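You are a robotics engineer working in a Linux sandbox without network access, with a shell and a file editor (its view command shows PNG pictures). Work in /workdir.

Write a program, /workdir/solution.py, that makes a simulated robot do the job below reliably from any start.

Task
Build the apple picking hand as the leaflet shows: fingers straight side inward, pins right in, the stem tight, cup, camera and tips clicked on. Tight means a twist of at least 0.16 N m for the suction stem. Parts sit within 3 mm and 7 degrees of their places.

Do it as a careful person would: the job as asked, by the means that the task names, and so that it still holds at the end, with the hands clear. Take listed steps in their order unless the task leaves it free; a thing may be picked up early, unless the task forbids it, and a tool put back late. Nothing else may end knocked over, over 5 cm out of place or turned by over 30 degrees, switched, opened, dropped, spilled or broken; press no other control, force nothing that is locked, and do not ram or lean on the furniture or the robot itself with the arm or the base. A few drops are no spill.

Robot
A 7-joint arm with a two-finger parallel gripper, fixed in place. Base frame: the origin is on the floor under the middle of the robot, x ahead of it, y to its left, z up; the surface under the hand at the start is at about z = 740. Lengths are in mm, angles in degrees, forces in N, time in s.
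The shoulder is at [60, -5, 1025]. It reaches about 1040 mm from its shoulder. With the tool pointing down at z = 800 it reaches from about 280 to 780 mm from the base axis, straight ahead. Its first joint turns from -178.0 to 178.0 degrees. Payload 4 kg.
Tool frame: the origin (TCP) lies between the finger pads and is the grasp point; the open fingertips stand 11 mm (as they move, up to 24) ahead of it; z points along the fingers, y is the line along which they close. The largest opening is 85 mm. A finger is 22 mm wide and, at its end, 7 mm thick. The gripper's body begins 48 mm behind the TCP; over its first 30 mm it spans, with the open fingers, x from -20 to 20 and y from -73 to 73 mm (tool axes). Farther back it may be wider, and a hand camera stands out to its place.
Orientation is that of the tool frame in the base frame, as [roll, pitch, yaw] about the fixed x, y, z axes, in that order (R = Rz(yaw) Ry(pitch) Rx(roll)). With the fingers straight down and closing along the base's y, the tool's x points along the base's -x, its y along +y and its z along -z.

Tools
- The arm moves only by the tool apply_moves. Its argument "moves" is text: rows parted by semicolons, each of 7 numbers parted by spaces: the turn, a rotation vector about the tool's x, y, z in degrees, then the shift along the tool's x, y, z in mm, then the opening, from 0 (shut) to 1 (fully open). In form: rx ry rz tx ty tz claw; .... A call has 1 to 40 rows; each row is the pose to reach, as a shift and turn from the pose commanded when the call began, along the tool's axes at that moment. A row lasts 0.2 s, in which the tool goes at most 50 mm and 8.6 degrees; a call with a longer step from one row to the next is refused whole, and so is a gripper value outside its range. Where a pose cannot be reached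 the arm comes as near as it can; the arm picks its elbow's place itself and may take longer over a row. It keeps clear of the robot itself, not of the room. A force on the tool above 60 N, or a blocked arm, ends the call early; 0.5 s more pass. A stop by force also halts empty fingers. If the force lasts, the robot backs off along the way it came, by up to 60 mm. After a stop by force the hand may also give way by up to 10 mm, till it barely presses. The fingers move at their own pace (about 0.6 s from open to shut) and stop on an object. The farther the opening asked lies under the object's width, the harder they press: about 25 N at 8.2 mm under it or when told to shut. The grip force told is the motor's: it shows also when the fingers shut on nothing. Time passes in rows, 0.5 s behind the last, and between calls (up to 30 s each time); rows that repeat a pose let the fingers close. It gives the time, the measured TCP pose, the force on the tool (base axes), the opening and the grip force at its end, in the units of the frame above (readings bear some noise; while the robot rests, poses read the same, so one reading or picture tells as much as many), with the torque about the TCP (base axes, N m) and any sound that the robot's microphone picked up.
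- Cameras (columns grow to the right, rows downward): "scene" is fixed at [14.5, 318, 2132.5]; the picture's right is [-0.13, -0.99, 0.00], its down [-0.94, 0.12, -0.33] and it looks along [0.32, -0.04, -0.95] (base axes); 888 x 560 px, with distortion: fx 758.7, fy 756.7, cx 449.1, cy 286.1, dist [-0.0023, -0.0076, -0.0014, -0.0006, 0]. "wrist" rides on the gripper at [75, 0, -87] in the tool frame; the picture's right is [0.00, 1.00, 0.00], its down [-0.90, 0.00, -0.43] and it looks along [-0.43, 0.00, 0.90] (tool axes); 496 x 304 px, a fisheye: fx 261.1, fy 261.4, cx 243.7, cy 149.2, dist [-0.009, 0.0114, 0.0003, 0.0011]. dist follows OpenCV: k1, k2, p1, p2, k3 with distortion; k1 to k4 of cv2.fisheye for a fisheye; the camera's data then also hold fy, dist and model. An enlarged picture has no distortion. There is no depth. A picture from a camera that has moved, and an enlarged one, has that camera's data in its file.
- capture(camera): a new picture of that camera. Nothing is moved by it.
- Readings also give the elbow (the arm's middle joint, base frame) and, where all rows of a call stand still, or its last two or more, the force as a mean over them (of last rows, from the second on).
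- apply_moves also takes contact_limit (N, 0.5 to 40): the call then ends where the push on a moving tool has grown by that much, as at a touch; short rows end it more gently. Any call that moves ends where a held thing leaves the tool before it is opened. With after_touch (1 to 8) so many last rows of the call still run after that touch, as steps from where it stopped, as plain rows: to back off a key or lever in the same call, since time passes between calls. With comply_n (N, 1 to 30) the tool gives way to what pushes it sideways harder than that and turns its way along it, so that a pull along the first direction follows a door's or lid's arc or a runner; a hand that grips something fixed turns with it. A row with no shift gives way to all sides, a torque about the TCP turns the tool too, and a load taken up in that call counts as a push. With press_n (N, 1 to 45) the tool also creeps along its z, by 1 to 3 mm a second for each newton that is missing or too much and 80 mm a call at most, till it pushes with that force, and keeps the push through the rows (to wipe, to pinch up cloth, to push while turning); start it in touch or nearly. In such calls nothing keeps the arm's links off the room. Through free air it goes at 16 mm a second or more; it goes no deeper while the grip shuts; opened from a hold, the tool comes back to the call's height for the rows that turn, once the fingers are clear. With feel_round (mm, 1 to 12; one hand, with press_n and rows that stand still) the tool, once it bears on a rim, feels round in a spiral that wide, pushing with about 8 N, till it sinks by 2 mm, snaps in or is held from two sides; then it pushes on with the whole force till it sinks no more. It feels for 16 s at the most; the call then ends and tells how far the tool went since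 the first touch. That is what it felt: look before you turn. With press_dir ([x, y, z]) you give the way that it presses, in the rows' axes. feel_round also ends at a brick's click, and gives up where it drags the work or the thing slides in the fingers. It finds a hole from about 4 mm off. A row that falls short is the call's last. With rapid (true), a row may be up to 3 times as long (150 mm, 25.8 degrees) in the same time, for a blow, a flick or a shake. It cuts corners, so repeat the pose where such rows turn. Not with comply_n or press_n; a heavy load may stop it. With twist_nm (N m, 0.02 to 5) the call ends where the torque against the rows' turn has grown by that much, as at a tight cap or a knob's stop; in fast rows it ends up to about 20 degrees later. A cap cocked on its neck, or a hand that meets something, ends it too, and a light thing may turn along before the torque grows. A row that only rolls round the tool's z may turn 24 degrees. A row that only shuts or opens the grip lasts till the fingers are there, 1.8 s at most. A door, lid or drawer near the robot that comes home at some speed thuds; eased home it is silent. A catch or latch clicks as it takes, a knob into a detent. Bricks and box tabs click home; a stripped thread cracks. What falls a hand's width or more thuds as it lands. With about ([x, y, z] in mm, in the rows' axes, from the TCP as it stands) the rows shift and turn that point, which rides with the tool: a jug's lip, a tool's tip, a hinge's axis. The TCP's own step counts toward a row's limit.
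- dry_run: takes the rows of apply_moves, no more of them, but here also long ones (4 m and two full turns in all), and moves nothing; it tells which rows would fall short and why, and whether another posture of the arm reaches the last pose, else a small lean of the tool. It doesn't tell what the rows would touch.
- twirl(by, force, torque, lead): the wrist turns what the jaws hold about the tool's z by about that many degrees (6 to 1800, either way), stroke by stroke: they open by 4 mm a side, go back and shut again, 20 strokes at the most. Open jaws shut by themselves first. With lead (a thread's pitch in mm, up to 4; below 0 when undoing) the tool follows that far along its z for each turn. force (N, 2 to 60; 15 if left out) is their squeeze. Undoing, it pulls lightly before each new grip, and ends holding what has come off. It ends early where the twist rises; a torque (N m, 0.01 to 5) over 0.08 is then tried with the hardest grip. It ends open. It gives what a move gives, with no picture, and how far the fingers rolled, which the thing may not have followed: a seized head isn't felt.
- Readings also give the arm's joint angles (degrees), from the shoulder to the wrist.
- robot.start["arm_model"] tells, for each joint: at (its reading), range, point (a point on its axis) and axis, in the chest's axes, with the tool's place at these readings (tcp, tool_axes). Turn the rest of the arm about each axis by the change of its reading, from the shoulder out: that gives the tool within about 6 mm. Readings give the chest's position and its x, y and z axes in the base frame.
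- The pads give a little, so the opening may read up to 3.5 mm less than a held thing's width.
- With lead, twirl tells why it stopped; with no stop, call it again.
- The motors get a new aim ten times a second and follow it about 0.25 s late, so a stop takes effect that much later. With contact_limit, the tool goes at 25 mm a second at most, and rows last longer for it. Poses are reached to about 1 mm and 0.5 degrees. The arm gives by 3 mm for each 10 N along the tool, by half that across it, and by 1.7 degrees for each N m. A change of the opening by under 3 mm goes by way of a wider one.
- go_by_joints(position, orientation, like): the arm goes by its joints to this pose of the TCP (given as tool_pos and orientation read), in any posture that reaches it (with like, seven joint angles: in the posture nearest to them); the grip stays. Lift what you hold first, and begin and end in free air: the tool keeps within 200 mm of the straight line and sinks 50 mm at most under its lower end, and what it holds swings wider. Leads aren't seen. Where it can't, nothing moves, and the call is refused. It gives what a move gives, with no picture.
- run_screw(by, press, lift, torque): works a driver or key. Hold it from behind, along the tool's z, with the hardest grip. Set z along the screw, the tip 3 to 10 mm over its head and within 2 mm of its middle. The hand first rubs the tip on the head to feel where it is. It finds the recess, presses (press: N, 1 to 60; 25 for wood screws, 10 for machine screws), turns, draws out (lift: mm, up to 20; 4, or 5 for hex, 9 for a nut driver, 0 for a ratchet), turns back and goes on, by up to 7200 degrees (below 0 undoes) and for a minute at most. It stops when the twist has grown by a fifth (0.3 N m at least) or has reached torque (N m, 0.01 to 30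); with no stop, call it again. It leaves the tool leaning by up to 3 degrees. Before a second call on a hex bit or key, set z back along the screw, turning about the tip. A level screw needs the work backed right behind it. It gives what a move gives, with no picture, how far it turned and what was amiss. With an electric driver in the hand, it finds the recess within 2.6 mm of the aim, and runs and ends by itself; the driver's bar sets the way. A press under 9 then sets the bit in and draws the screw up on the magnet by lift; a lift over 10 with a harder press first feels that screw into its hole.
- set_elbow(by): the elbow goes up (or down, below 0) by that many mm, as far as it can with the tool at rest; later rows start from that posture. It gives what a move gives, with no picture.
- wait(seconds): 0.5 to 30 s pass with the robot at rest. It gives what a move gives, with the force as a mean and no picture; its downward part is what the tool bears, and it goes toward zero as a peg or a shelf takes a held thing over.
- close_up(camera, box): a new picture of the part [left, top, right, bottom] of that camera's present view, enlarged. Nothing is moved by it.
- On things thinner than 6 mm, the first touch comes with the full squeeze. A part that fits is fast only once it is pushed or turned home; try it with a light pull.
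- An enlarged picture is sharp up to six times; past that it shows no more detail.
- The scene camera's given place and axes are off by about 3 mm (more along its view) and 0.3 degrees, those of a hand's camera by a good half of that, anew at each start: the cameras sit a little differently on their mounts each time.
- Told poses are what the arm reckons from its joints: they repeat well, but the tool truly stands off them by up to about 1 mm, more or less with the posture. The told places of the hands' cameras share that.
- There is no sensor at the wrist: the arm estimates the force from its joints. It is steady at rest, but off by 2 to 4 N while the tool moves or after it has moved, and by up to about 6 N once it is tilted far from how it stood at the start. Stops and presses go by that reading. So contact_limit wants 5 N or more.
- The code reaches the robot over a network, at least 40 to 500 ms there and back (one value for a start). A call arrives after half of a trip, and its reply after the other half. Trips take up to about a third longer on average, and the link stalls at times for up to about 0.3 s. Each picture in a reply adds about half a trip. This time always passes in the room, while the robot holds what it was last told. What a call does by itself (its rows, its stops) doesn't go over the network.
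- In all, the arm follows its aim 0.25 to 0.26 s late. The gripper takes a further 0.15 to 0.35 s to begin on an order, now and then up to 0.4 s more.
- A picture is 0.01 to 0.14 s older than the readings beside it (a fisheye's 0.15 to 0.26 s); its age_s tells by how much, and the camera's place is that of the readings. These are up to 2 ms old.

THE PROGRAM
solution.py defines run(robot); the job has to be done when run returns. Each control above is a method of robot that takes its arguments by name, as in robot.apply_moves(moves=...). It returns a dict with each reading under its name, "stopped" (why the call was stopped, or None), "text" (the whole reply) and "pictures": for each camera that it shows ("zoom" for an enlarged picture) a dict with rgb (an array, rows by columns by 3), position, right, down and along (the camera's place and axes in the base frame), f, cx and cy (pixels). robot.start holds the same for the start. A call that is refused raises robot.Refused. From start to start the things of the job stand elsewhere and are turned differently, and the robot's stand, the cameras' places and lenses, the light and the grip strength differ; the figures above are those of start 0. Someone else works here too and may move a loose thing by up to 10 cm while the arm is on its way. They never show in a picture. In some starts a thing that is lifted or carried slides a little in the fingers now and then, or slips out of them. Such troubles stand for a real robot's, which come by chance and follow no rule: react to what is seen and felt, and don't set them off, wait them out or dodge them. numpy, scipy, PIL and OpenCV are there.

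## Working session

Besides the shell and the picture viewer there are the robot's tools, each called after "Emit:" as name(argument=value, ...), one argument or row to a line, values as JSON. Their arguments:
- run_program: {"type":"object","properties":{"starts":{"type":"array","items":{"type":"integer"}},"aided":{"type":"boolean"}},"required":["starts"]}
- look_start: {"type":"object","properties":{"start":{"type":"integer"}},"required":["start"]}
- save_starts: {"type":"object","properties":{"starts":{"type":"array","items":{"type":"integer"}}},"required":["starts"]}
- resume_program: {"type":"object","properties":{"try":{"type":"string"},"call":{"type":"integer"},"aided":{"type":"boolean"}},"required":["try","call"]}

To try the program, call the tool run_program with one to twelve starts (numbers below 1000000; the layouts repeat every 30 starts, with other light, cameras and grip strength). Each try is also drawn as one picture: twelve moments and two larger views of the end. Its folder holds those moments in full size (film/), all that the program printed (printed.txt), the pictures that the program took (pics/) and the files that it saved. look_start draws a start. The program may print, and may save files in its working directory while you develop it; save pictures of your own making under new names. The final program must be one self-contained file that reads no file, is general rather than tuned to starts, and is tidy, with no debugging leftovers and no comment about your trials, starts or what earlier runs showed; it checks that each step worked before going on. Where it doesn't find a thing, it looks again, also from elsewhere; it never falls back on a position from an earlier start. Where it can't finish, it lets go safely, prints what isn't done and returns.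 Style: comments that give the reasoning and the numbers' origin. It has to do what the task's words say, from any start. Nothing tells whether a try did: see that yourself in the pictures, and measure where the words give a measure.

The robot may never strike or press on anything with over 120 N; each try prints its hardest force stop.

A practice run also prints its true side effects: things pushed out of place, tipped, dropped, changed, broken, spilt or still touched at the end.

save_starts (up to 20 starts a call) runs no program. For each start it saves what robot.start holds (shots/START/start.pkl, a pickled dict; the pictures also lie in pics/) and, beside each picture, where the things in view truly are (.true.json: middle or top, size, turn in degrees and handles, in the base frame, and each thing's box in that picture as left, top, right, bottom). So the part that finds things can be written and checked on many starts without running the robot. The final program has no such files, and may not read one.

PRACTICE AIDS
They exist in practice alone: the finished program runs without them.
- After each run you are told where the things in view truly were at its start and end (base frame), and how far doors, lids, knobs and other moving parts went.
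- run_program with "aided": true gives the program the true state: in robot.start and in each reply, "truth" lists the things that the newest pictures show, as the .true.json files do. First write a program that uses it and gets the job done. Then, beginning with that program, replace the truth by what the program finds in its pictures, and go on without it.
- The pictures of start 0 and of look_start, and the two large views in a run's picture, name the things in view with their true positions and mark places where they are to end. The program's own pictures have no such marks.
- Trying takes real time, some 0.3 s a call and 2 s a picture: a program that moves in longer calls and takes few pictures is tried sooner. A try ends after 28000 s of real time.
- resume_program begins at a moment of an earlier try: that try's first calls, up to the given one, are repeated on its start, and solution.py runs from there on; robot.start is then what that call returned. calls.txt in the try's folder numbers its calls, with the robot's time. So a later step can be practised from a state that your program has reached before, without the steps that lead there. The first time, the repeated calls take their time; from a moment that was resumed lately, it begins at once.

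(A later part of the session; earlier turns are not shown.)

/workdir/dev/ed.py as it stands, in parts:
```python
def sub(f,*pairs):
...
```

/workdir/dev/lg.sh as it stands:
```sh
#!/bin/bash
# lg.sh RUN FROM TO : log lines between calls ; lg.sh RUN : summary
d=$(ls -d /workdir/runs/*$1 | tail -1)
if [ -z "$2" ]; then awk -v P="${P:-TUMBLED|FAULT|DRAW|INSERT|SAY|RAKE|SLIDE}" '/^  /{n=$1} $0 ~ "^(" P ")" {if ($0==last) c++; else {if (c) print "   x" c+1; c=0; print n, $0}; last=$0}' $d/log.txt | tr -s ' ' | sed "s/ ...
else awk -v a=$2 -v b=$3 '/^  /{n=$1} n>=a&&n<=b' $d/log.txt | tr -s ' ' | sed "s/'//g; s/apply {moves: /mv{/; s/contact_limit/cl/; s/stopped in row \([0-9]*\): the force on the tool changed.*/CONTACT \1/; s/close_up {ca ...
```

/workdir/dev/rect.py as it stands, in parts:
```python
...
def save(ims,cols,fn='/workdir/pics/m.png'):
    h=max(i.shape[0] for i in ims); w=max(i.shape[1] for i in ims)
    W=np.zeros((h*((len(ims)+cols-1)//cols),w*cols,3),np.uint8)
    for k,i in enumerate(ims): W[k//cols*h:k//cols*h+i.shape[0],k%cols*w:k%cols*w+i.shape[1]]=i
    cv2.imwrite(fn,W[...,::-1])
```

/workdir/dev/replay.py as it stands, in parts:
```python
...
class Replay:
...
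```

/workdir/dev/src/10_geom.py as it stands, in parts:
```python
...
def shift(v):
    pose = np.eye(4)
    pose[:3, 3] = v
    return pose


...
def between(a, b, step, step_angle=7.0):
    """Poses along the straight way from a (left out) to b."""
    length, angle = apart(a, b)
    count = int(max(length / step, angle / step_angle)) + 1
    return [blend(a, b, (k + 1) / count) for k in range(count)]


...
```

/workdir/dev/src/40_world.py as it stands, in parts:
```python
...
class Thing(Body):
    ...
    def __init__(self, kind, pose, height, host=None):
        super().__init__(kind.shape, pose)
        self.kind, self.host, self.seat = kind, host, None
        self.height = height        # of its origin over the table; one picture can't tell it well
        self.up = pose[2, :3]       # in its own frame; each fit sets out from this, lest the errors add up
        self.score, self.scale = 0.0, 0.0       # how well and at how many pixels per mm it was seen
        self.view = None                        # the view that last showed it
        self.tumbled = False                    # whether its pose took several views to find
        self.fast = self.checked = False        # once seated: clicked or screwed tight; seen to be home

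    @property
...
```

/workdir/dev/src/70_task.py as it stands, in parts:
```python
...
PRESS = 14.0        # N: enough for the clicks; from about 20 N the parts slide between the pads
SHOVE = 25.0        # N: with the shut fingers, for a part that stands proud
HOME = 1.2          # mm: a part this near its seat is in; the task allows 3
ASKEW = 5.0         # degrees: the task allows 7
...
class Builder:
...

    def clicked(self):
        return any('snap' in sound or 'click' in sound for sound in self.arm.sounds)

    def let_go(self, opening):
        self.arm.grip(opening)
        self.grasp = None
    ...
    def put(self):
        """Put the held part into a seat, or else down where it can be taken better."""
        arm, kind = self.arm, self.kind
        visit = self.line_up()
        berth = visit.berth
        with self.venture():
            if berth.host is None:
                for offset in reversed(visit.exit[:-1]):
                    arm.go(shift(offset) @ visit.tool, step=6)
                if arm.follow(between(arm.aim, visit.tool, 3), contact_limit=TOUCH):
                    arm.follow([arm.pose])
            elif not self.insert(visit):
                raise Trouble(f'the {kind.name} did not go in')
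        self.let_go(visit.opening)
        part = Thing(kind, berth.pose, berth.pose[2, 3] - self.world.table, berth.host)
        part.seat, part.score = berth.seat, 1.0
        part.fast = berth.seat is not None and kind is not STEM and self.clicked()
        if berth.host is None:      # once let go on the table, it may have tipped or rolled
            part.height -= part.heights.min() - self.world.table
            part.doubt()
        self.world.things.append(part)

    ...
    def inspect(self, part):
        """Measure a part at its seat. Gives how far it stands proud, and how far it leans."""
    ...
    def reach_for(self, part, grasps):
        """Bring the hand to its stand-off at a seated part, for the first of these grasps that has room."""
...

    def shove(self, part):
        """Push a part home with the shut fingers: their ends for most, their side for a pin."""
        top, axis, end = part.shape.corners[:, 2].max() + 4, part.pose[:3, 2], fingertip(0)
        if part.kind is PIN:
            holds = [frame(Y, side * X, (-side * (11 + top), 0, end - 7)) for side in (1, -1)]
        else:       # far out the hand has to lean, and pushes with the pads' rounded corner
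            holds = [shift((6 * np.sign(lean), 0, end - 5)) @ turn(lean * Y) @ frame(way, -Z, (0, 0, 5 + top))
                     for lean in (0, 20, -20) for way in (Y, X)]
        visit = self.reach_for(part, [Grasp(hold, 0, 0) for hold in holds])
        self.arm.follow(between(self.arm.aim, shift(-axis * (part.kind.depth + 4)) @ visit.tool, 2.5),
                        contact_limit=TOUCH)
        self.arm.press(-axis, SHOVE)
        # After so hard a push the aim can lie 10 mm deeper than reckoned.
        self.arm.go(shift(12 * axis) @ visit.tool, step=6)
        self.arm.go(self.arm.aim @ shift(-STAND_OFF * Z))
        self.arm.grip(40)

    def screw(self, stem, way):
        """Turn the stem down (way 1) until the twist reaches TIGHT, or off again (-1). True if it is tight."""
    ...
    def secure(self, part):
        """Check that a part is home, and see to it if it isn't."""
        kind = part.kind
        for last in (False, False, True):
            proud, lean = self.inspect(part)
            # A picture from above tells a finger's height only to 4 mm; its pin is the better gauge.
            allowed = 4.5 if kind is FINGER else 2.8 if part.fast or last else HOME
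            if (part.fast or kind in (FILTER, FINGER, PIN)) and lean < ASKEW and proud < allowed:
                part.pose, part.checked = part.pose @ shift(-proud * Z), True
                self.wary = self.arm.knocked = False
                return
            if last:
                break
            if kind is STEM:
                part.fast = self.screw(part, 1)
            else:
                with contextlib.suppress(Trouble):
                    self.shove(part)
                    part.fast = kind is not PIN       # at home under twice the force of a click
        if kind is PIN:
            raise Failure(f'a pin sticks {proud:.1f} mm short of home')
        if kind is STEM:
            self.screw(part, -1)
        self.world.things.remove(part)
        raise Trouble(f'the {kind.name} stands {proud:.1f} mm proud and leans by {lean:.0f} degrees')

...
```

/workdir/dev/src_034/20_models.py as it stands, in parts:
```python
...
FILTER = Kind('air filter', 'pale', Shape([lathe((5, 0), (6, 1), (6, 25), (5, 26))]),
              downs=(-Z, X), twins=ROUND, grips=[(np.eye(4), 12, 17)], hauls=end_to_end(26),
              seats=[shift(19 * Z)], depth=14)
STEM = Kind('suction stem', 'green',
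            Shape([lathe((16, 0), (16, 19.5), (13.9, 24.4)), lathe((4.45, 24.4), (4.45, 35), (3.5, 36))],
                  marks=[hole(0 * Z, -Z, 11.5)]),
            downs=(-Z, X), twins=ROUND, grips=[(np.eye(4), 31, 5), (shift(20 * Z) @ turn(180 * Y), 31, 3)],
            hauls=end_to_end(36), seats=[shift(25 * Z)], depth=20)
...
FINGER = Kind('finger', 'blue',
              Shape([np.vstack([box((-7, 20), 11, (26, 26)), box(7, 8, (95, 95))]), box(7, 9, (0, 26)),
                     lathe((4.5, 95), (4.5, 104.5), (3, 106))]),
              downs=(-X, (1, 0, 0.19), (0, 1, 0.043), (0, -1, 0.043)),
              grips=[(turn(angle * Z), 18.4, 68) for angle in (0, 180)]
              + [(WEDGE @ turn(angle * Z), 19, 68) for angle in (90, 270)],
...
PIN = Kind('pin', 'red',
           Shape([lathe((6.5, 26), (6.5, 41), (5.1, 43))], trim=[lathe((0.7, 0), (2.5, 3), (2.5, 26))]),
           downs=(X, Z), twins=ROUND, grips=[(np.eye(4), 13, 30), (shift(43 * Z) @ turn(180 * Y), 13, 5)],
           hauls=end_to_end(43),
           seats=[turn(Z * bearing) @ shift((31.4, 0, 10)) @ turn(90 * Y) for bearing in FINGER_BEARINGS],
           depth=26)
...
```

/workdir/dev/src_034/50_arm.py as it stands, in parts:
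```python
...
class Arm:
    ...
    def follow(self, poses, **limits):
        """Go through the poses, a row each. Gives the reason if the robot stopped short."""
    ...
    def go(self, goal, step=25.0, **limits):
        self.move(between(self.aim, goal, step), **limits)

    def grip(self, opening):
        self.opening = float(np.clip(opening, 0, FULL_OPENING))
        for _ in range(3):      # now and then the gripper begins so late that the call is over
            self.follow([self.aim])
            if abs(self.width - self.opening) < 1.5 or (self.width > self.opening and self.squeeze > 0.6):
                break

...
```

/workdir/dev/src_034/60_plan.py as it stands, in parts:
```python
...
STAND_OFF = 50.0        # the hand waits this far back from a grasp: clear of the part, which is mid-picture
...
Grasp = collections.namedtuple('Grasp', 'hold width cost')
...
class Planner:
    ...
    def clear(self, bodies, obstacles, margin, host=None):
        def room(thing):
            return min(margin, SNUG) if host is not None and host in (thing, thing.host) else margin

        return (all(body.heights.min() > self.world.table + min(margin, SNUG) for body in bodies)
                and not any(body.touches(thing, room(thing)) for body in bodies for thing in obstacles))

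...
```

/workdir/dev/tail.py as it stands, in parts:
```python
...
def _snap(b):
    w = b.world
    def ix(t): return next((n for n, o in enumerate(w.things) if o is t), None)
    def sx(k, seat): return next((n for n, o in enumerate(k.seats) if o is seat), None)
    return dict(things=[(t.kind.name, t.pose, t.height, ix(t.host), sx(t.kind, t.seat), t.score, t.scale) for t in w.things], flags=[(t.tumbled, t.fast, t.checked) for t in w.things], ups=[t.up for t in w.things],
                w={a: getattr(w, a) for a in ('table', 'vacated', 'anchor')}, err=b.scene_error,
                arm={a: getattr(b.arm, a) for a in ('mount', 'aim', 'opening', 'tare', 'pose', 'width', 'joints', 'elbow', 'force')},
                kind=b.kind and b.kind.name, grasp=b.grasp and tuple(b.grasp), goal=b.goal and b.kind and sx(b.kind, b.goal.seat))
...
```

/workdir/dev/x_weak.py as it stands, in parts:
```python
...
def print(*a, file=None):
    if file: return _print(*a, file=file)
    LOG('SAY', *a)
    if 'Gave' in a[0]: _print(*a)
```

Emit:
run_program(
  starts=[28,23,30,31,32,33,34,35],
)

```text
start 28: the program ran to its end; ended at 1074 s after 434 calls; force stops 0; side effects: none; picture: runs/036_start28/film.png
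truly, at the start (base frame, mm): picker finger middle [656.0, 571.0, 805.0], turned -94.0 degrees; locking pin middle [739.0, 187.0, 774.0], turned -97.0 degrees; picker finger middle [653.0, 521.0, 805.0], turned -94.0 degrees; locking pin middle [733.0, 138.0, 774.0], turned -97.0 degrees; picker finger middle [650.0, 471.0, 805.0], turned -94.0 degrees; locking pin middle [727.0, 88.0, 774.0], turned -97.0 degrees; air filter middle [631.0, 404.0, 753.0], turned 84.0 degrees; finger tip middle [587.0, 181.0, 752.0], turned 130.0 degrees; finger tip middle [532.0, 272.0, 752.0], turned -53.0 degrees; finger tip middle [487.0, 462.0, 752.0], turned 169.0 degrees; suction stem middle [629.0, 64.0, 758.0], turned 13.0 degrees; suction cup middle [436.0, 72.0, 759.0], turned 107.0 degrees; camera module middle [700.0, -76.0, 757.0], turned 4.0 degrees; camera holder middle [650.0, -70.0, 752.0], turned -90.0 degrees
truly, at the end (base frame, mm): picker finger middle [597.0, 260.0, 845.0], turned 180.0 degrees; picker finger middle [677.0, 215.0, 845.0], turned -60.0 degrees; locking pin middle [677.0, 214.0, 802.0], turned 29.0 degrees; picker finger middle [676.0, 306.0, 845.0], turned 60.0 degrees; finger tip middle [673.0, 220.0, 899.0], turned 132.0 degrees; finger tip middle [604.0, 260.0, 899.0], turned -53.0 degrees; finger tip middle [673.0, 300.0, 899.0], turned -116.0 degrees; suction stem middle [650.0, 260.0, 835.0], turned 23.0 degrees; suction cup middle [650.0, 260.0, 862.0], turned 106.0 degrees; camera module middle [696.0, 260.0, 813.0], turned 90.0 degrees; pin holder middle [729.0, 133.0, 762.0], turned -97.0 degrees; leaflet middle [913.0, 213.0, 873.0], turned -83.0 degrees; finger holder middle [654.0, 528.0, 754.0], turned -94.0 degrees;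 camera holder middle [650.0, -70.0, 752.0], turned -90.0 degrees

start 23: the program ran to its end; ended at 1134 s after 455 calls; force stops 0; side effects: none; picture: runs/036_start23/film.png
truly, at the start (base frame, mm): picker finger middle [805.0, -206.0, 805.0], turned -127.0 degrees; locking pin middle [608.0, -449.0, 774.0], turned -156.0 degrees; picker finger middle [775.0, -246.0, 805.0], turned -127.0 degrees; locking pin middle [562.0, -469.0, 774.0], turned -156.0 degrees; picker finger middle [745.0, -286.0, 805.0], turned -127.0 degrees; locking pin middle [517.0, -489.0, 774.0], turned -156.0 degrees; air filter middle [621.0, -192.0, 753.0], turned -140.0 degrees; finger tip middle [512.0, -196.0, 752.0], turned -120.0 degrees; finger tip middle [664.0, -262.0, 752.0], turned -129.0 degrees; finger tip middle [583.0, -109.0, 752.0], turned -73.0 degrees; suction stem middle [476.0, -347.0, 758.0], turned 97.0 degrees; suction cup middle [459.0, -589.0, 759.0], turned 134.0 degrees; camera module middle [284.0, -532.0, 757.0], turned -22.0 degrees
truly, at the end (base frame, mm): picker finger middle [536.0, -310.0, 845.0], turned 135.0 degrees; locking pin middle [624.0, -333.0, 802.0], turned 102.0 degrees; picker finger middle [623.0, -333.0, 845.0], turned 15.0 degrees; locking pin middle [559.0, -398.0, 802.0], turned -15.0 degrees; picker finger middle [559.0, -397.0, 845.0], turned -105.0 degrees; locking pin middle [535.0, -309.0, 802.0], turned -135.0 degrees; finger tip middle [540.0, -314.0, 899.0], turned -120.0 degrees; finger tip middle [617.0, -335.0, 899.0], turned -129.0 degrees; finger tip middle [561.0, -391.0, 899.0], turned -62.0 degrees; suction stem middle [573.0, -347.0, 835.0], turned 100.0 degrees; suction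 cup middle [573.0, -347.0, 862.0], turned 133.0 degrees; camera module middle [606.0, -379.0, 812.0], turned 45.0 degrees; leaflet middle [805.0, -478.0, 873.0], turned -131.0 degrees; pin holder middle [559.0, -469.0, 762.0], turned -156.0 degrees; finger holder middle [779.0, -241.0, 754.0], turned -127.0 degrees

start 30: the program ran to its end; ended at 776 s after 383 calls; force stops 0; side effects: none; picture: runs/036_start30/film.png
truly, at the start (base frame, mm): picker finger middle [519.0, 498.0, 805.0], turned -92.0 degrees; locking pin middle [586.0, 164.0, 774.0], turned -61.0 degrees; picker finger middle [517.0, 448.0, 805.0], turned -92.0 degrees; locking pin middle [610.0, 120.0, 774.0], turned -61.0 degrees; picker finger middle [515.0, 398.0, 805.0], turned -92.0 degrees; locking pin middle [634.0, 76.0, 774.0], turned -61.0 degrees; air filter middle [492.0, -91.0, 753.0], turned -81.0 degrees; finger tip middle [455.0, 357.0, 752.0], turned 74.0 degrees; finger tip middle [349.0, 472.0, 752.0], turned 50.0 degrees; finger tip middle [444.0, 593.0, 752.0], turned 154.0 degrees; suction stem middle [476.0, 182.0, 758.0], turned 55.0 degrees; suction cup middle [452.0, 13.0, 759.0], turned 34.0 degrees; camera module middle [615.0, -27.0, 757.0], turned 41.0 degrees; finger holder middle [518.0, 454.0, 754.0], turned -92.0 degrees
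truly, at the end (base frame, mm): picker finger middle [576.0, 356.0, 845.0], turned 60.0 degrees; locking pin middle [497.0, 311.0, 802.0], turned -91.0 degrees; picker finger middle [498.0, 310.0, 845.0], turned -180.0 degrees; picker finger middle [576.0, 265.0, 845.0], turned -60.0 degrees; locking pin middle [576.0, 356.0, 802.0], turned 151.0 degrees; finger tip middle [573.0, 271.0, 899.0], turned 75.0 degrees; finger tip middle [573.0, 350.0, 899.0], turned 50.0 degrees; finger tip middle [504.0, 310.0, 899.0], turned 155.0 degrees; suction stem middle [550.0, 310.0, 835.0], turned 55.0 degrees; suction cup middle [550.0, 310.0, 861.0], turned 35.0 degrees; camera module middle [596.0, 311.0, 812.0], turned 90.0 degrees; finger holder middle [518.0, 454.0, 754.0], turned -92.0 degrees; pin holder middle [605.0, 118.0, 762.0], turned -61.0 degrees; leaflet middle [794.0, 180.0, 873.0], turned -93.0 degrees; camera holder middle [550.0, -20.0, 752.0], turned -90.0 degrees

start 31: the program ran to its end; ended at 1096 s after 485 calls; force stops 0; side effects: none; picture: runs/036_start31/film.png
truly, at the start (base frame, mm): picker finger middle [745.0, 477.0, 805.0], turned -121.0 degrees; locking pin middle [708.0, 101.0, 774.0], turned -90.0 degrees; picker finger middle [720.0, 434.0, 805.0], turned -121.0 degrees; locking pin middle [708.0, 51.0, 774.0], turned -90.0 degrees; picker finger middle [694.0, 391.0, 805.0], turned -121.0 degrees; locking pin middle [708.0, 1.0, 774.0], turned -90.0 degrees; air filter middle [588.0, -69.0, 753.0], turned 170.0 degrees; finger tip middle [561.0, 213.0, 752.0], turned 62.0 degrees; finger tip middle [436.0, 259.0, 752.0], turned 105.0 degrees; finger tip middle [588.0, 458.0, 752.0], turned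 -95.0 degrees; suction stem middle [479.0, 128.0, 758.0], turned -105.0 degrees; suction cup middle [558.0, 65.0, 759.0], turned -101.0 degrees; camera module middle [767.0, 106.0, 757.0], turned -29.0 degrees; pin holder middle [703.0, 51.0, 762.0], turned -90.0 degrees; camera holder middle [650.0, -120.0, 752.0], turned -90.0 degrees
truly, at the end (base frame, mm): picker finger middle [598.0, 211.0, 845.0], turned -180.0 degrees; locking pin middle [677.0, 256.0, 802.0], turned 150.0 degrees; picker finger middle [676.0, 165.0, 845.0], turned -60.0 degrees; picker finger middle [676.0, 256.0, 845.0], turned 60.0 degrees; locking pin middle [597.0, 210.0, 802.0], turned -89.0 degrees; finger tip middle [673.0, 250.0, 899.0], turned 62.0 degrees; finger tip middle [673.0, 170.0, 899.0], turned 104.0 degrees; finger tip middle [604.0, 211.0, 899.0], turned -125.0 degrees; suction stem middle [650.0, 210.0, 835.0], turned -98.0 degrees; suction cup middle [650.0, 210.0, 861.0], turned -102.0 degrees; camera module middle [695.0, 211.0, 811.0], turned -90.0 degrees; pin holder middle [703.0, 51.0, 762.0], turned -90.0 degrees; leaflet middle [914.0, 211.0, 873.0], turned -91.0 degrees; finger holder middle [723.0, 440.0, 754.0], turned -121.0 degrees; camera holder middle [650.0, -120.0, 752.0], turned -90.0 degrees

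start 32: the program ran to its end; ended at 957 s after 395 calls; force stops 0; side effects: none; picture: runs/036_start32/film.png
truly, at the start (base frame, mm): picker finger middle [602.0, 525.0, 805.0], turned -91.0 degrees; locking pin middle [635.0, 120.0, 774.0], turned -94.0 degrees; picker finger middle [601.0, 475.0, 805.0], turned -91.0 degrees; locking pin middle [631.0, 71.0, 774.0], turned -94.0 degrees; picker finger middle [600.0, 425.0, 805.0], turned -91.0 degrees; locking pin middle [627.0, 21.0, 774.0], turned -94.0 degrees; air filter middle [662.0, 267.0, 753.0], turned 174.0 degrees; finger tip middle [482.0, 255.0, 752.0], turned 5.0 degrees; finger tip middle [424.0, 339.0, 752.0], turned 79.0 degrees; finger tip middle [540.0, 563.0, 752.0], turned -104.0 degrees; suction stem middle [525.0, 131.0, 758.0], turned 95.0 degrees; suction cup middle [376.0, -8.0, 759.0], turned 108.0 degrees; camera module middle [462.0, 75.0, 757.0], turned -109.0 degrees; pin holder middle [627.0, 71.0, 762.0], turned -94.0 degrees; camera holder middle [600.0, -120.0, 752.0], turned -90.0 degrees
truly, at the end (base frame, mm): picker finger middle [626.0, 256.0, 845.0], turned 60.0 degrees; locking pin middle [626.0, 256.0, 802.0], turned 148.0 degrees; picker finger middle [548.0, 210.0, 845.0], turned -180.0 degrees; locking pin middle [626.0, 164.0, 802.0], turned 31.0 degrees; picker finger middle [626.0, 165.0, 845.0], turned -60.0 degrees; locking pin middle [547.0, 210.0, 802.0], turned -90.0 degrees; finger tip middle [623.0, 171.0, 899.0], turned 5.0 degrees; finger tip middle [554.0, 210.0, 899.0], turned 77.0 degrees; finger tip middle [623.0, 250.0, 899.0], turned -104.0 degrees; suction stem middle [600.0, 210.0, 835.0], turned 98.0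 degrees; suction cup middle [600.0, 210.0, 861.0], turned 108.0 degrees; camera module middle [646.0, 211.0, 812.0], turned -90.0 degrees; leaflet middle [828.0, 317.0, 873.0], turned -87.0 degrees; pin holder middle [626.0, 71.0, 762.0], turned -95.0 degrees; finger holder middle [601.0, 482.0, 754.0], turned -91.0 degrees

start 33: the program ran to its end; ended at 1189 s after 522 calls; force stops 0; side effects: none; picture: runs/036_start33/film.png
truly, at the start (base frame, mm): picker finger middle [576.0, 495.0, 805.0], turned -103.0 degrees; locking pin middle [586.0, 116.0, 774.0], turned -82.0 degrees; picker finger middle [564.0, 446.0, 805.0], turned -103.0 degrees; locking pin middle [593.0, 67.0, 774.0], turned -82.0 degrees; picker finger middle [553.0, 397.0, 805.0], turned -103.0 degrees; locking pin middle [600.0, 17.0, 774.0], turned -82.0 degrees; air filter middle [517.0, 344.0, 753.0], turned -1.0 degrees; finger tip middle [401.0, 291.0, 752.0], turned 78.0 degrees; finger tip middle [359.0, 350.0, 752.0], turned 110.0 degrees; finger tip middle [406.0, 389.0, 752.0], turned -84.0 degrees; suction stem middle [457.0, 104.0, 758.0], turned -34.0 degrees; suction cup middle [450.0, 30.0, 759.0], turned -99.0 degrees; camera module middle [685.0, -5.0, 757.0], turned -116.0 degrees; finger holder middle [566.0, 452.0, 754.0], turned -103.0 degrees; pin holder middle [588.0, 66.0, 762.0], turned -82.0 degrees; leaflet middle [817.0, 319.0, 873.0], turned -95.0 degrees
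truly, at the end (base frame, mm): picker finger middle [576.0, 256.0, 845.0], turned 60.0 degrees; locking pin middle [577.0, 164.0, 802.0], turned 33.0 degrees; picker finger middle [498.0, 210.0, 845.0], turned -180.0 degrees; locking pin middle [497.0, 211.0, 802.0], turned -91.0 degrees; picker finger middle [576.0, 165.0, 845.0], turned -60.0 degrees; locking pin middle [576.0, 256.0, 802.0], turned 150.0 degrees; finger tip middle [573.0, 250.0, 899.0], turned 79.0 degrees; finger tip middle [504.0, 210.0, 899.0], turned 113.0 degrees; finger tip middle [573.0, 171.0, 899.0], turned -84.0 degrees; suction stem middle [550.0, 210.0, 835.0], turned -34.0 degrees; suction cup middle [550.0, 210.0, 861.0], turned -98.0 degrees; camera module middle [595.0, 211.0, 811.0], turned 90.0 degrees; pin holder middle [588.0, 66.0, 762.0], turned -81.0 degrees; leaflet middle [817.0, 319.0, 873.0], turned -95.0 degrees; finger holder middle [566.0, 452.0, 754.0], turned -103.0 degrees; camera holder middle [550.0, -120.0, 752.0], turned -90.0 degrees

start 34: the program ran to its end; ended at 545 s after 189 calls; force stops 0; side effects: none; picture: runs/036_start34/film.png
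truly, at the start (base frame, mm): picker finger middle [699.0, 395.0, 805.0], turned -86.0 degrees; locking pin middle [724.0, 68.0, 774.0], turned -117.0 degrees; picker finger middle [702.0, 345.0, 805.0], turned -86.0 degrees; locking pin middle [702.0, 23.0, 774.0], turned -117.0 degrees; picker finger middle [706.0, 296.0, 805.0], turned -86.0 degrees; locking pin middle [679.0, -21.0, 774.0], turned -117.0 degrees; air filter middle [578.0, 137.0, 753.0], turned -164.0 degrees; finger tip middle [613.0, 290.0, 752.0], turned -177.0 degrees; finger tip middle [586.0, 338.0, 752.0], turned -164.0 degrees; finger tip middle [550.0, 517.0, 752.0], turned 90.0 degrees; suction stem middle [506.0, 185.0, 758.0], turned 79.0 degrees; suction cup middle [464.0, 6.0, 759.0], turned 85.0 degrees; camera module middle [754.0, -137.0, 757.0], turned -14.0 degrees; camera holder middle [650.0, -120.0, 752.0], turned -90.0 degrees; pin holder middle [697.0, 25.0, 762.0], turned -117.0 degrees
truly, at the end (base frame, mm): picker finger middle [699.0, 395.0, 805.0], turned -86.0 degrees; locking pin middle [724.0, 68.0, 774.0], turned -117.0 degrees; picker finger middle [702.0, 345.0, 805.0], turned -86.0 degrees; locking pin middle [702.0, 23.0, 774.0], turned -117.0 degrees; picker finger middle [706.0, 296.0, 805.0], turned -86.0 degrees; locking pin middle [679.0, -21.0, 774.0], turned -117.0 degrees; finger tip middle [613.0, 290.0, 752.0], turned -177.0 degrees; finger tip middle [586.0, 338.0, 752.0], turned -164.0 degrees; finger tip middle [550.0, 517.0, 752.0], turned 90.0 degrees; suction stem middle [650.0, 210.0, 835.0], turned 84.0 degrees; suction cup middle [650.0, 210.0, 861.0], turned 86.0 degrees; camera module middle [700.0, 189.0, 808.0], turned -50.0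 degrees; leaflet middle [881.0, 171.0, 873.0], turned -92.0 degrees; pin holder middle [697.0, 25.0, 762.0], turned -117.0 degrees; finger holder middle [702.0, 352.0, 754.0], turned -86.0 degrees; camera holder middle [650.0, -120.0, 752.0], turned -90.0 degrees
Gave up, since no camera was found. Not done: camera, finger, pin, finger tip.

start 35: the program ran to its end; ended at 938 s after 425 calls; force stops 0; side effects: none; picture: runs/036_start35/film.png
truly, at the start (base frame, mm): picker finger middle [621.0, 375.0, 805.0], turned -75.0 degrees; locking pin middle [599.0, -28.0, 774.0], turned -67.0 degrees; picker finger middle [633.0, 327.0, 805.0], turned -75.0 degrees; locking pin middle [619.0, -74.0, 774.0], turned -67.0 degrees; picker finger middle [646.0, 278.0, 805.0], turned -75.0 degrees; locking pin middle [639.0, -120.0, 774.0], turned -67.0 degrees; air filter middle [470.0, 12.0, 753.0], turned 55.0 degrees; finger tip middle [519.0, 8.0, 752.0], turned 39.0 degrees; finger tip middle [547.0, 196.0, 752.0], turned -19.0 degrees; finger tip middle [513.0, 322.0, 752.0], turned 172.0 degrees; suction stem middle [358.0, 59.0, 758.0], turned 23.0 degrees; suction cup middle [443.0, -92.0, 759.0], turned -119.0 degrees; camera module middle [441.0, 84.0, 757.0], turned 105.0 degrees; finger holder middle [631.0, 333.0, 754.0], turned -75.0 degrees
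truly, at the end (base frame, mm): picker finger middle [576.0, 156.0, 845.0], turned 60.0 degrees; locking pin middle [497.0, 110.0, 802.0], turned -91.0 degrees; picker finger middle [498.0, 110.0, 845.0], turned 180.0 degrees; locking pin middle [576.0, 64.0, 802.0], turned 31.0 degrees; picker finger middle [576.0, 65.0, 845.0], turned -60.0 degrees; locking pin middle [577.0, 156.0, 802.0], turned 149.0 degrees; finger tip middle [573.0, 150.0, 899.0], turned 39.0 degrees; finger tip middle [573.0, 70.0, 899.0], turned -20.0 degrees; finger tip middle [504.0, 110.0, 899.0], turned 172.0 degrees; suction stem middle [550.0, 110.0, 835.0], turned 23.0 degrees; suction cup middle [550.0, 110.0, 861.0], turned -119.0 degrees; camera module middle [595.0, 110.0, 812.0], turned -91.0 degrees; pin holder middle [614.0, -76.0, 762.0], turned -66.0 degrees; leaflet middle [819.0, 110.0, 873.0], turned -89.0 degrees; finger holder middle [631.0, 333.0, 754.0], turned -75.0 degrees; camera holder middle [550.0, -220.0, 752.0], turned -90.0 degrees
```

```bash
cd /workdir/dev; for s in 28 23 30; do echo "== $s"; P="SAY|INSPECT (cam|suction cup|pin|finger tip)|TUMBLED|INSERT (weak|shove|cam)|FAULT|RAKE" ./lg.sh 036_start$s | sed 's/INSPECT/I/; s/INSERT //; s/match//; s/finger //; s/suction //' | cut -c1-90 | tr '\n' ';'; echo; done; for s in 31 32 33 34 35; do echo "== $s"; P="SAY|INSPECT cam|TUMBLED|INSERT (weak cam|shove cam|cam)|FAULT|RAKE" ./lg.sh 036_start$s | sed 's/INSPECT/I/; s/INSERT //; s/match//; s/finger //; s/suction //' | cut -c1-90 | tr '\n' ';'; echo; done
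```

```text
== 28
33 SAY the stem is no longer where it was.;44 TUMBLED stem [612. 143. 757.] 0.73 [611.5 143.7 754.9] axis [-0. 0. 1.] low -2.2 False;91 weak cup [];94 I cup [2.13 0.15]  0.89;103 shove cup [snap];104 I cup [0.67 0.25]  0.91;120 weak camera [];123 I camera [6.02 0.74]  0.96;132 shove camera [snap pop];133 I camera [1.67 4.33]  0.76;241 weak pin [];244 I pin [4.26 0.55]  0.95;254 shove pin [];255 I pin [0.82 0.78]  0.94;275 weak pin [];278 I pin [4.1 0.35]  1.00;288 shove pin [];289 I pin [1.14 0.4 ]  0.98;320 weak pin [];323 I pin [3. 1.42]  0.97;332 shove pin [];333 I pin [0.8 0.9]  0.97;361 weak tip [];364 I tip [4.58 0.34]  1.00;373 shove tip [snap];374 I tip [0.29 0.27]  1.00;390 weak tip [];393 I tip [5.81 0.52]  0.99;402 shove tip [snap];403 I tip [-0.39 0.19]  0.98;418 weak tip [];421 I tip [4.05 0.43]  1.00;431 shove tip [snap];432 I tip [-0.22 0.32]  1.00;432 SAY The hand is built.;434 SAY calls 434 sim 1073.9 real 800;
== 23
73 weak cup [];76 I cup [2.2 0.15]  0.99;85 shove cup [snap];86 I cup [-0.25 0.24]  0.89;97 SAY the arm stopped in row 10: the held thing left the tool.;98 SAY the camera slipped out of the fingers.;117 weak camera [];120 I camera [5.36 1.01]  0.97;129 shove camera [];130 I camera [6.68 0.63]  0.89;139 shove camera [snap pop];142 I camera [-1.18 2.62]  0.60;253 weak pin [];256 I pin [5.03 0.31]  0.88;266 shove pin [];267 I pin [1.07 0.04]  0.94;300 weak pin [];303 I pin [4.28 0.26]  0.79;313 shove pin [];314 I pin [1.04 1.18]  1.00;333 weak pin [];337 I pin [3.67 0.43]  0.98;347 shove pin [];348 I pin [1.1 0.56]  0.88;376 weak tip [];379 I tip [5.34 0.64]  1.00;388 shove tip [snap];389 I tip [-0.18 0.4 ]  1.00;395 SAY the tip is no longer where it was.;412 weak tip [];415 I tip [4.37 0.75]  0.98;424 shove tip [snap];425 I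 tip [0.07 0.39]  1.00;440 weak tip [];443 I tip [4.05 0.73]  1.00;452 shove tip [snap];453 I tip [0.23 0.33]  0.98;453 SAY The hand is built.;455 SAY calls 455 sim 1133.4 real 874;
== 30
73 weak cup [];76 I cup [1.15 0.1 ]  0.86;85 shove cup [snap];86 I cup [-0.2 0.1]  0.91;101 weak camera [];104 I camera [5.58 0.45]  0.95;113 shove camera [];114 I camera [4.9 2.75]  0.78;123 shove camera [snap];124 I camera [-0. 2.33]  0.82;207 weak pin [];210 I pin [3.66 0.94]  0.84;220 shove pin [];221 I pin [0.98 0.84]  0.95;240 weak pin [];243 I pin [4.04 0.57]  0.90;253 shove pin [];254 I pin [1.08 0.22]  0.97;279 weak pin [];282 I pin [4.08 0.9 ]  0.97;291 shove pin [];292 I pin [0.93 0.58]  0.95;312 weak tip [];315 I tip [3.59 0.54]  0.95;324 shove tip [snap];325 I tip [-0.49 0.16]  0.97;340 weak tip [];343 I tip [4.74 0.41]  1.00;352 shove tip [snap];353 I tip [0.78 0.5 ]  0.98;368 weak tip [];371 I tip [5.69 0.98]  0.98;380 shove tip [snap];381 I tip [0.62 0.43]  0.95;381 SAY The hand is built.;383 SAY calls 383 sim 776.3 real 634;
== 31
103 FAULT camera;108 SAY the camera slipped out of the fingers.;141 TUMBLED camera [562. -14. 747.] 0.72 [562.3 -15.  746.8] axis [-0.18 -0.98 -0. ] low -;144 SAY the camera is no longer where it was.;176 TUMBLED camera [565. 4. 756.] 0.78 [565.3 3.8 757.8] axis [-0.  -0.01 1. ] low 1.4 Fal;191 camera True [snap];194 I camera [0.23 0.9 ]  0.97;483 SAY The hand is built.;485 SAY calls 485 sim 1095.7 real 838;
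== 32
101 weak camera [];109 I camera None  0.27;109 SAY the camera is not on its seat.;121 TUMBLED camera [677. 175. 759.] 0.70 [645.8 203.4 816.4] axis [-0.14 -0.39 0.91] low 5;136 camera True [snap];139 I camera [-0.13 1.26]  0.58;393 SAY The hand is built.;395 SAY calls 395 sim 956.9 real 755;
== 33
23 TUMBLED air filter [ 551. -113. 752.] None;117 FAULT camera;122 SAY the camera slipped out of the fingers.;133 TUMBLED camera [691. 183. 747.] 0.70 [690.7 184.9 747.3] axis [-0.95 0.32 -0. ] low -0;155 TUMBLED camera [446. 46. 750.] 0.67 [447.5 47.3 747.3] axis [-0.24 0.97 0. ] low -0.0 ;179 TUMBLED camera [450. 29. 757.] None;187 TUMBLED camera [444. 50. 747.] 0.70 [443.8 50.  747.3] axis [-0.3  0.95 0. ] low 0.0 F;219 TUMBLED camera [453. 50. 747.] 0.72 [452.9 50.8 747.3] axis [-0.1 1.  0. ] low -0.0 Fa;242 TUMBLED camera [450. 29. 757.] 0.73 [450.6 28.8 756.8] axis [-0. -0. 1.] low -0.0 Fals;257 camera True [snap];260 I camera [0.05 0.84]  0.97;520 SAY The hand is built.;522 SAY calls 522 sim 1189.3 real 928;
== 34
64 SAY the cup is no longer where it was.;110 FAULT camera;115 SAY the camera slipped out of the fingers.;128 TUMBLED camera [722. 183. 757.] None;138 TUMBLED camera [713. 169. 759.] None;148 TUMBLED camera [722. 183. 757.] None;158 TUMBLED camera [714. 168. 759.] None;168 TUMBLED camera [722. 183. 757.] None;178 TUMBLED camera [714. 168. 759.] None;188 TUMBLED camera [722. 183. 757.] None;188 SAY Gave up since no camera was found. Not done: camera pin finger tip.;189 SAY calls 189 sim 545.3 real 521;
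== 35
106 weak camera [];110 I camera [5.15 0.11]  0.92;119 shove camera [];120 I camera [5.71 0.07]  0.88;129 shove camera [];130 I camera [5.42 0.41]  0.88;130 SAY the camera stands 5.4 mm proud and leans by 0 degrees.;145 TUMBLED camera [550. 109. 782.] 0.64 [593.9 107.8 815.9] axis [0.25 0.17 0.95] low 57.;163 camera True [snap];166 I camera [-0.18 0.75]  0.96;423 SAY The hand is built.;425 SAY calls 425 sim 937.9 real 722;
```

```bash
cd /workdir/dev; grep -c "pop" ../runs/0*/log.txt | grep -v ":0"; echo; grep -h -o "\] [a-z][a-z ,']* *$" ../runs/03*/log.txt | sort | uniq -c | sort -rn | head; W=150 ./lg.sh 036_start28 125 133; W=150 ./lg.sh 036_start23 124 140; grep -B4 -A1 "pop" ../runs/034_start26/log.txt | cut -c1-170
```

```text
../runs/018_start69/log.txt:1
../runs/036_start23/log.txt:2
../runs/036_start28/log.txt:2

   1899 ] to palm
    294 ] snap  
     47 ] thud  
      4 ] to finger rack
      2 ] thud, thud  
      2 ] pop  
 125 mv{18} t 359.1 [695.4 261.8 914.1] F [0.2 -1.2 1.7] w 0.0/22 
 126 mv{12 cl: 9.0} t 362.4 [695.6 261.0 863.7] F [0.8 -1.2 1.1] w 0.0/22 
 127 mv{7 cl: 7.0} t 364.4 [696.3 261.2 859.0] F [0.3 -1.7 1.5] w 0.0/23 CONTACT 6
 128 mv{8 press_n: 25.0} t 366.9 [700.4 261.0 853.9] F [3.9 -2.8 23.2] w 0.0/22 snap 
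 129 mv{3} t 368.4 [700.2 261.0 853.9] F [6.6 -1.6 16.4] w 0.0/22 
 130 mv{5} t 370.3 [691.8 261.1 862.5] F [1.7 -1.4 1.9] w 0.0/22 pop 
 131 mv{4} t 372.0 [691.1 262.2 912.7] F [-0.1 -0.3 0.6] w 0.0/22 
 132 mv{2} t 373.8 [691.1 262.3 912.8] F [-0.1 -0.2 0.3] w 40.0/0 
INSERT shove camera [snap pop]
 133 pic wrist 144
PALM True [649.79 259.77 791.13 -0. 0. 0.05] seen 0.64 match 0.88
INSPECT camera [1.67 4.33] match 0.76
 124 mv{7 cl: 7.0} t 368.5 [605.6 -378.3 859.4] F [1.1 -0.5 1.9] w 0.0/31 CONTACT 5
 125 mv{8 press_n: 25.0} t 371.0 [607.0 -379.7 858.4] F [-1.5 1.5 25.2] w 0.0/31 
 126 mv{3} t 372.6 [606.9 -379.7 858.4] F [1.7 -0.5 16.6] w 0.0/31 
 127 mv{4} t 374.3 [602.2 -376.1 862.6] F [0.5 -1.5 -0.3] w 0.0/31 
 128 mv{3} t 375.8 [602.9 -375.3 913.1] F [0.7 -0.1 0.4] w 0.0/31 
 129 mv{2} t 377.7 [603.0 -375.2 912.8] F [1.4 -0.6 0.2] w 40.1/0 
INSERT shove camera []
 130 pic wrist 144
PALM True [ 572.58 -346.59 791.02 0. -0. -45.01] seen 0.65 match 0.77
INSPECT camera [6.68 0.63] match 0.89
 131 mv{2} t 380.4 [603.0 -375.2 912.8] F [1.0 -1.4 1.3] w 0.0/33 
 132 mv{2} t 381.8 [605.1 -378.8 913.9] F [0.8 -1.0 1.1] w 0.0/34 
 133 mv{11 cl: 9.0} t 384.9 [605.5 -379.0 864.5] F [0.8 -0.7 1.2] w 0.0/34 
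 134 mv{7 cl: 7.0} t 387.0 [605.4 -379.4 858.5] F [0.4 0.7 2.0] w 0.0/34 CONTACT 6
 135 mv{8 press_n: 25.0} t 389.5 [608.4 -382.4 853.7] F [2.5 -3.0 24.2] w 0.0/34 snap 
 136 mv{3} t 391.0 [608.2 -382.3 853.6] F [4.2 -4.0 16.5] w 0.0/33 
 137 mv{5} t 392.9 [602.6 -375.6 863.8] F [1.0 -0.9 -0.4] w 0.0/34 pop 
 138 mv{4} t 394.6 [602.6 -376.5 914.1] F [0.9 0.2 0.8] w 0.0/34 
 139 mv{2} t 396.5 [602.5 -376.6 914.1] F [1.1 -0.3 1.4] w 40.1/0 
INSERT shove camera [snap pop]
 140 pic wrist 144
PALM True [ 572.63 -346.84 791.04 0. -0. -45.03] seen 0.66 match 0.81
```

```bash
cd /workdir/dev; python3 - <<'E'
from ed import sub
sub(70,('''SHOVE = 25.0        # N: with the shut fingers, for a part that stands proud
''','''SHOVE = 18.0        # N: with the shut fingers, for a part that stands proud; the stop's lag adds about 7
'''),('''    def clicked(self):
        return any('snap' in sound or 'click' in sound for sound in self.arm.sounds)
''','''    def clicked(self):
        """Whether the present part's catch was heard to take, and not to pop open again."""
        heard = ' '.join(self.arm.sounds)
        return max(heard.rfind('snap'), heard.rfind('click')) > heard.rfind('pop')
'''),('''        part.fast = berth.seat is not None and kind is not STEM and self.clicked()
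''',''),
('''    def shove(self, part):
        """Push a part home with the shut fingers: their ends for most, their side for a pin."""
''','''    def shove(self, part, proud):
        """Push a part home with the shut fingers: their ends for most, their side for a pin.

        Plain rows keep the hand on its line; with press_n it gives way sideways, and the part keels over.
        """
'''),('''        visit = self.reach_for(part, [Grasp(hold, 0, 0) for hold in holds])
''','''        self.arm.go(self.arm.aim @ shift(-STAND_OFF * Z))
        self.arm.grip(40)''','''        self.reach_for(part, [Grasp(hold, 0, 0) for hold in holds])
        # The hand sets out 4 mm off the part, and the arm gives by up to 8 mm.
        self.arm.follow(between(self.arm.aim, shift(-axis * (proud + 12)) @ self.arm.aim, 1.5), contact_limit=SHOVE)
        self.arm.go(shift(16 * axis) @ self.arm.aim, step=6)
'''),
('''        kind = part.kind
        for last in (False, False, True):
            proud, lean = self.inspect(part)
''','''        if kind is PIN:
            raise Failure''','''        kind, tight = part.kind, False
        for last in (False, False, True):
            proud, lean = self.inspect(part)
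            # A click may go unheard, so after two shoves the picture alone has to tell.
            fast = tight if kind is STEM else self.clicked() or last
            # A picture from above tells a finger's height only to 4 mm; its pin is the better gauge.
            allowed = 4.5 if kind is FINGER else 2.8 if fast else HOME
            if (fast or kind in (FILTER, FINGER, PIN)) and lean < ASKEW and proud < allowed:
                part.pose, part.checked = part.pose @ shift(-proud * Z), True
                self.wary = self.arm.knocked = False
                self.arm.sounds.clear()
                return
            if last:
                break
            if kind is STEM:
                tight = self.screw(part, 1)
            else:
                with contextlib.suppress(Trouble):
                    self.shove(part, proud)
'''))
sub(40,('''        self.fast = self.checked = False        # once seated: clicked or screwed tight; seen to be home
''','''        self.checked = False                    # whether it was seen to be home on its seat
'''))
E
sed -i 's/flags=\[(t.tumbled, t.fast, t.checked)/flags=[(t.tumbled, 0, t.checked)/' tail.py; sed -i 's/lambda s, r, p, part: LOG(.INSERT shove/lambda s, r, p, part, pr: LOG('"'"'INSERT shove/' x_weak.py; grep -n "\.fast" src/*.py; sed -n 1,62p src/30_vision.py; sed -n 63,80p src/20_models.py;  A=../runs/036_start34; python3 - <<'E'
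from PIL import Image
import replay as R
r=R.Replay('036_start34'); pics=[i for i,x in enumerate(r.recs) if x[0]=='close_up']; k=pics.index(128)
m=Image.new('RGB',(1500,500))
for n in range(3):
    im=Image.open('/workdir/runs/036_start34/v128_tum%d.jpg'%n); print(im.size)
    m.paste(im.crop((100,60,400,360)).resize((500,500),Image.LANCZOS),(500*n,0))
m.save('/workdir/pics/m.png')
E
```

```text
# --------------------------------------------------------------------------------------
# Seeing. Colour tells where to look for a thing; its pose comes from laying its shape's
# edges on the picture's edges, since the cameras give no depth.
# --------------------------------------------------------------------------------------
EDGE_FLOOR = 3.5        # grey levels per pixel: a weaker edge is lost in the pictures' grain
LIKELY = 0.35           # a match this good is kept clear of and worth a closer look
SURE = 0.6              # a match this good is the thing
NEUTRAL = ('pale', 'cream', 'grey', 'dark')         # colours of which any thing has some spots
TABLE_COLOUR = np.float32([0.55, 0.426, 0.345])     # its red, green and blue in neutral light


def colour_masks(rgb):
    """Where each of the kit's colours shows. The brown table is the yardstick for light and cast."""
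    smooth = cv2.GaussianBlur(rgb, (0, 0), 0.8).astype(np.float32) / 255
    hue, sat, val = cv2.split(cv2.cvtColor(smooth, cv2.COLOR_RGB2HSV))
    table = ((hue < 40) | (hue > 350)) & (sat > 0.15) & (sat < 0.6) & (val > 0.15)
    if table.mean() > 0.05:
        smooth *= TABLE_COLOUR / np.median(smooth[table], axis=0)
    hue, sat, val = cv2.split(cv2.cvtColor(smooth, cv2.COLOR_RGB2HSV))
    bluish, light = (hue > 170) & (hue < 330), val > 0.75 * TABLE_COLOUR[0]
    pale = (sat < 0.22) & light
    grey = (sat < 0.22) | (bluish & (sat < 0.35))       # bare metal mirrors the sky
    # The filter is about 8 % warmer than the palm around it; in the hand's shadow both are bluer.
    warmth = (smooth[..., 0] + 0.02) / (smooth[..., 2] + 0.02)
    around = cv2.blur(warmth * pale, (120, 120)) / (cv2.blur(np.float32(pale), (120, 120)) + 1e-6)
    cream = (sat < 0.25) & (val > 0.22) & (warmth > 1.045 * np.median(np.append(warmth[pale], 1)))
    return {'yellow': (hue > 38) & (hue < 68) & (sat > 0.53) & (val > 0.1),
            'green': (hue > 118) & (hue < 175) & (sat > 0.4) & (val > 0.05),
            'blue': (hue > 200) & (hue < 240) & (sat > 0.5) & (val > 0.12),
            'red': ((hue > 335) | (hue < 8)) & (sat > 0.52) & (val > 0.12),
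            'orange': (hue > 9) & (hue < 32) & (sat > 0.54) & (val > 0.2),
            'brown': ((hue < 50) | (hue > 330)) & (sat > 0.1),
            'grey': grey,
            'silver': grey & light,
            'pale': pale,
            'cream': cream | (pale & (warmth > 1.04 * around)),
            'dark': ~light & (bluish | (sat < 0.2) | (val < 0.165)) & (sat < 0.55)}


def blobs(mask, bridge=5):
    """The patches of a mask as convex polygons, the largest first; gaps under bridge pixels don't part them."""
    mask = cv2.morphologyEx(mask.astype(np.uint8), cv2.MORPH_OPEN, np.ones((3, 3), np.uint8))
    _, labels = cv2.connectedComponents(cv2.dilate(mask, np.ones((bridge, bridge), np.uint8)))
    groups = collections.defaultdict(list)
    for contour in cv2.findContours(mask, cv2.RETR_EXTERNAL, cv2.CHAIN_APPROX_SIMPLE)[0]:
        groups[labels[contour[0, 0, 1], contour[0, 0, 0]]].append(contour)
    hulls = [cv2.convexHull(np.vstack(group))[:, 0].astype(np.float32) for group in groups.values()]
    return sorted((hull for hull in hulls if cv2.contourArea(hull) > 8), key=cv2.contourArea, reverse=True)


def centroid(polygon):
    moments = cv2.moments(polygon)
    return np.float32([moments['m10'], moments['m01']]) / np.float32(moments['m00'] + 1e-9)


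class View:
    """An enlarged picture, which has no distortion, and the pose of its camera."""

    def __init__(self, picture, pose, screens):
        self.rgb, self.pose = np.asarray(picture['rgb'], np.uint8), pose
def palm_shape():
    sockets = [turn(Z * bearing) for bearing in FINGER_BEARINGS]
    disc, neck = lathe((60, -10), (60, 0), sides=72), lathe((10.5, 0), (10.5, 33))
    pin_holes = [hole(place(socket, (radius, 0, 10)), side * socket[:3, 0], 3)
                 for socket in sockets for radius, side in ((34.6, -1), (57.4, 1))]
    return Shape([disc, neck] + [place(socket, box((34.6, 57.4), 13.4, (0, 25))) for socket in sockets],
                 trim=[box((36.6, 53.4), 10.4, (0, 12)), box(54.5, 54.5, (-DISC_HEIGHT, -45))],
                 plain=[lathe((22, -45), (22, -10), sides=12)],
                 marks=[hole(33 * Z, Z, 7.6)] + pin_holes, spacing=2)


def leaflet_shape():
    """A board 420 mm wide that leans back on a prop; the origin is under its lower edge."""
    board = [(152 * t + depth, side, 264 * t + 1)
             for t in np.linspace(0, 1, 9) for side in (-210, -70, 70, 210) for depth in (0, 3)]
    prop = [(x, side, z) for x, z in ((10, 0), (192, 0), (156, 255)) for side in (-200, 200)]
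    return Shape([board], plain=[prop], spacing=5)

(496, 496)
(496, 496)
(496, 496)
```

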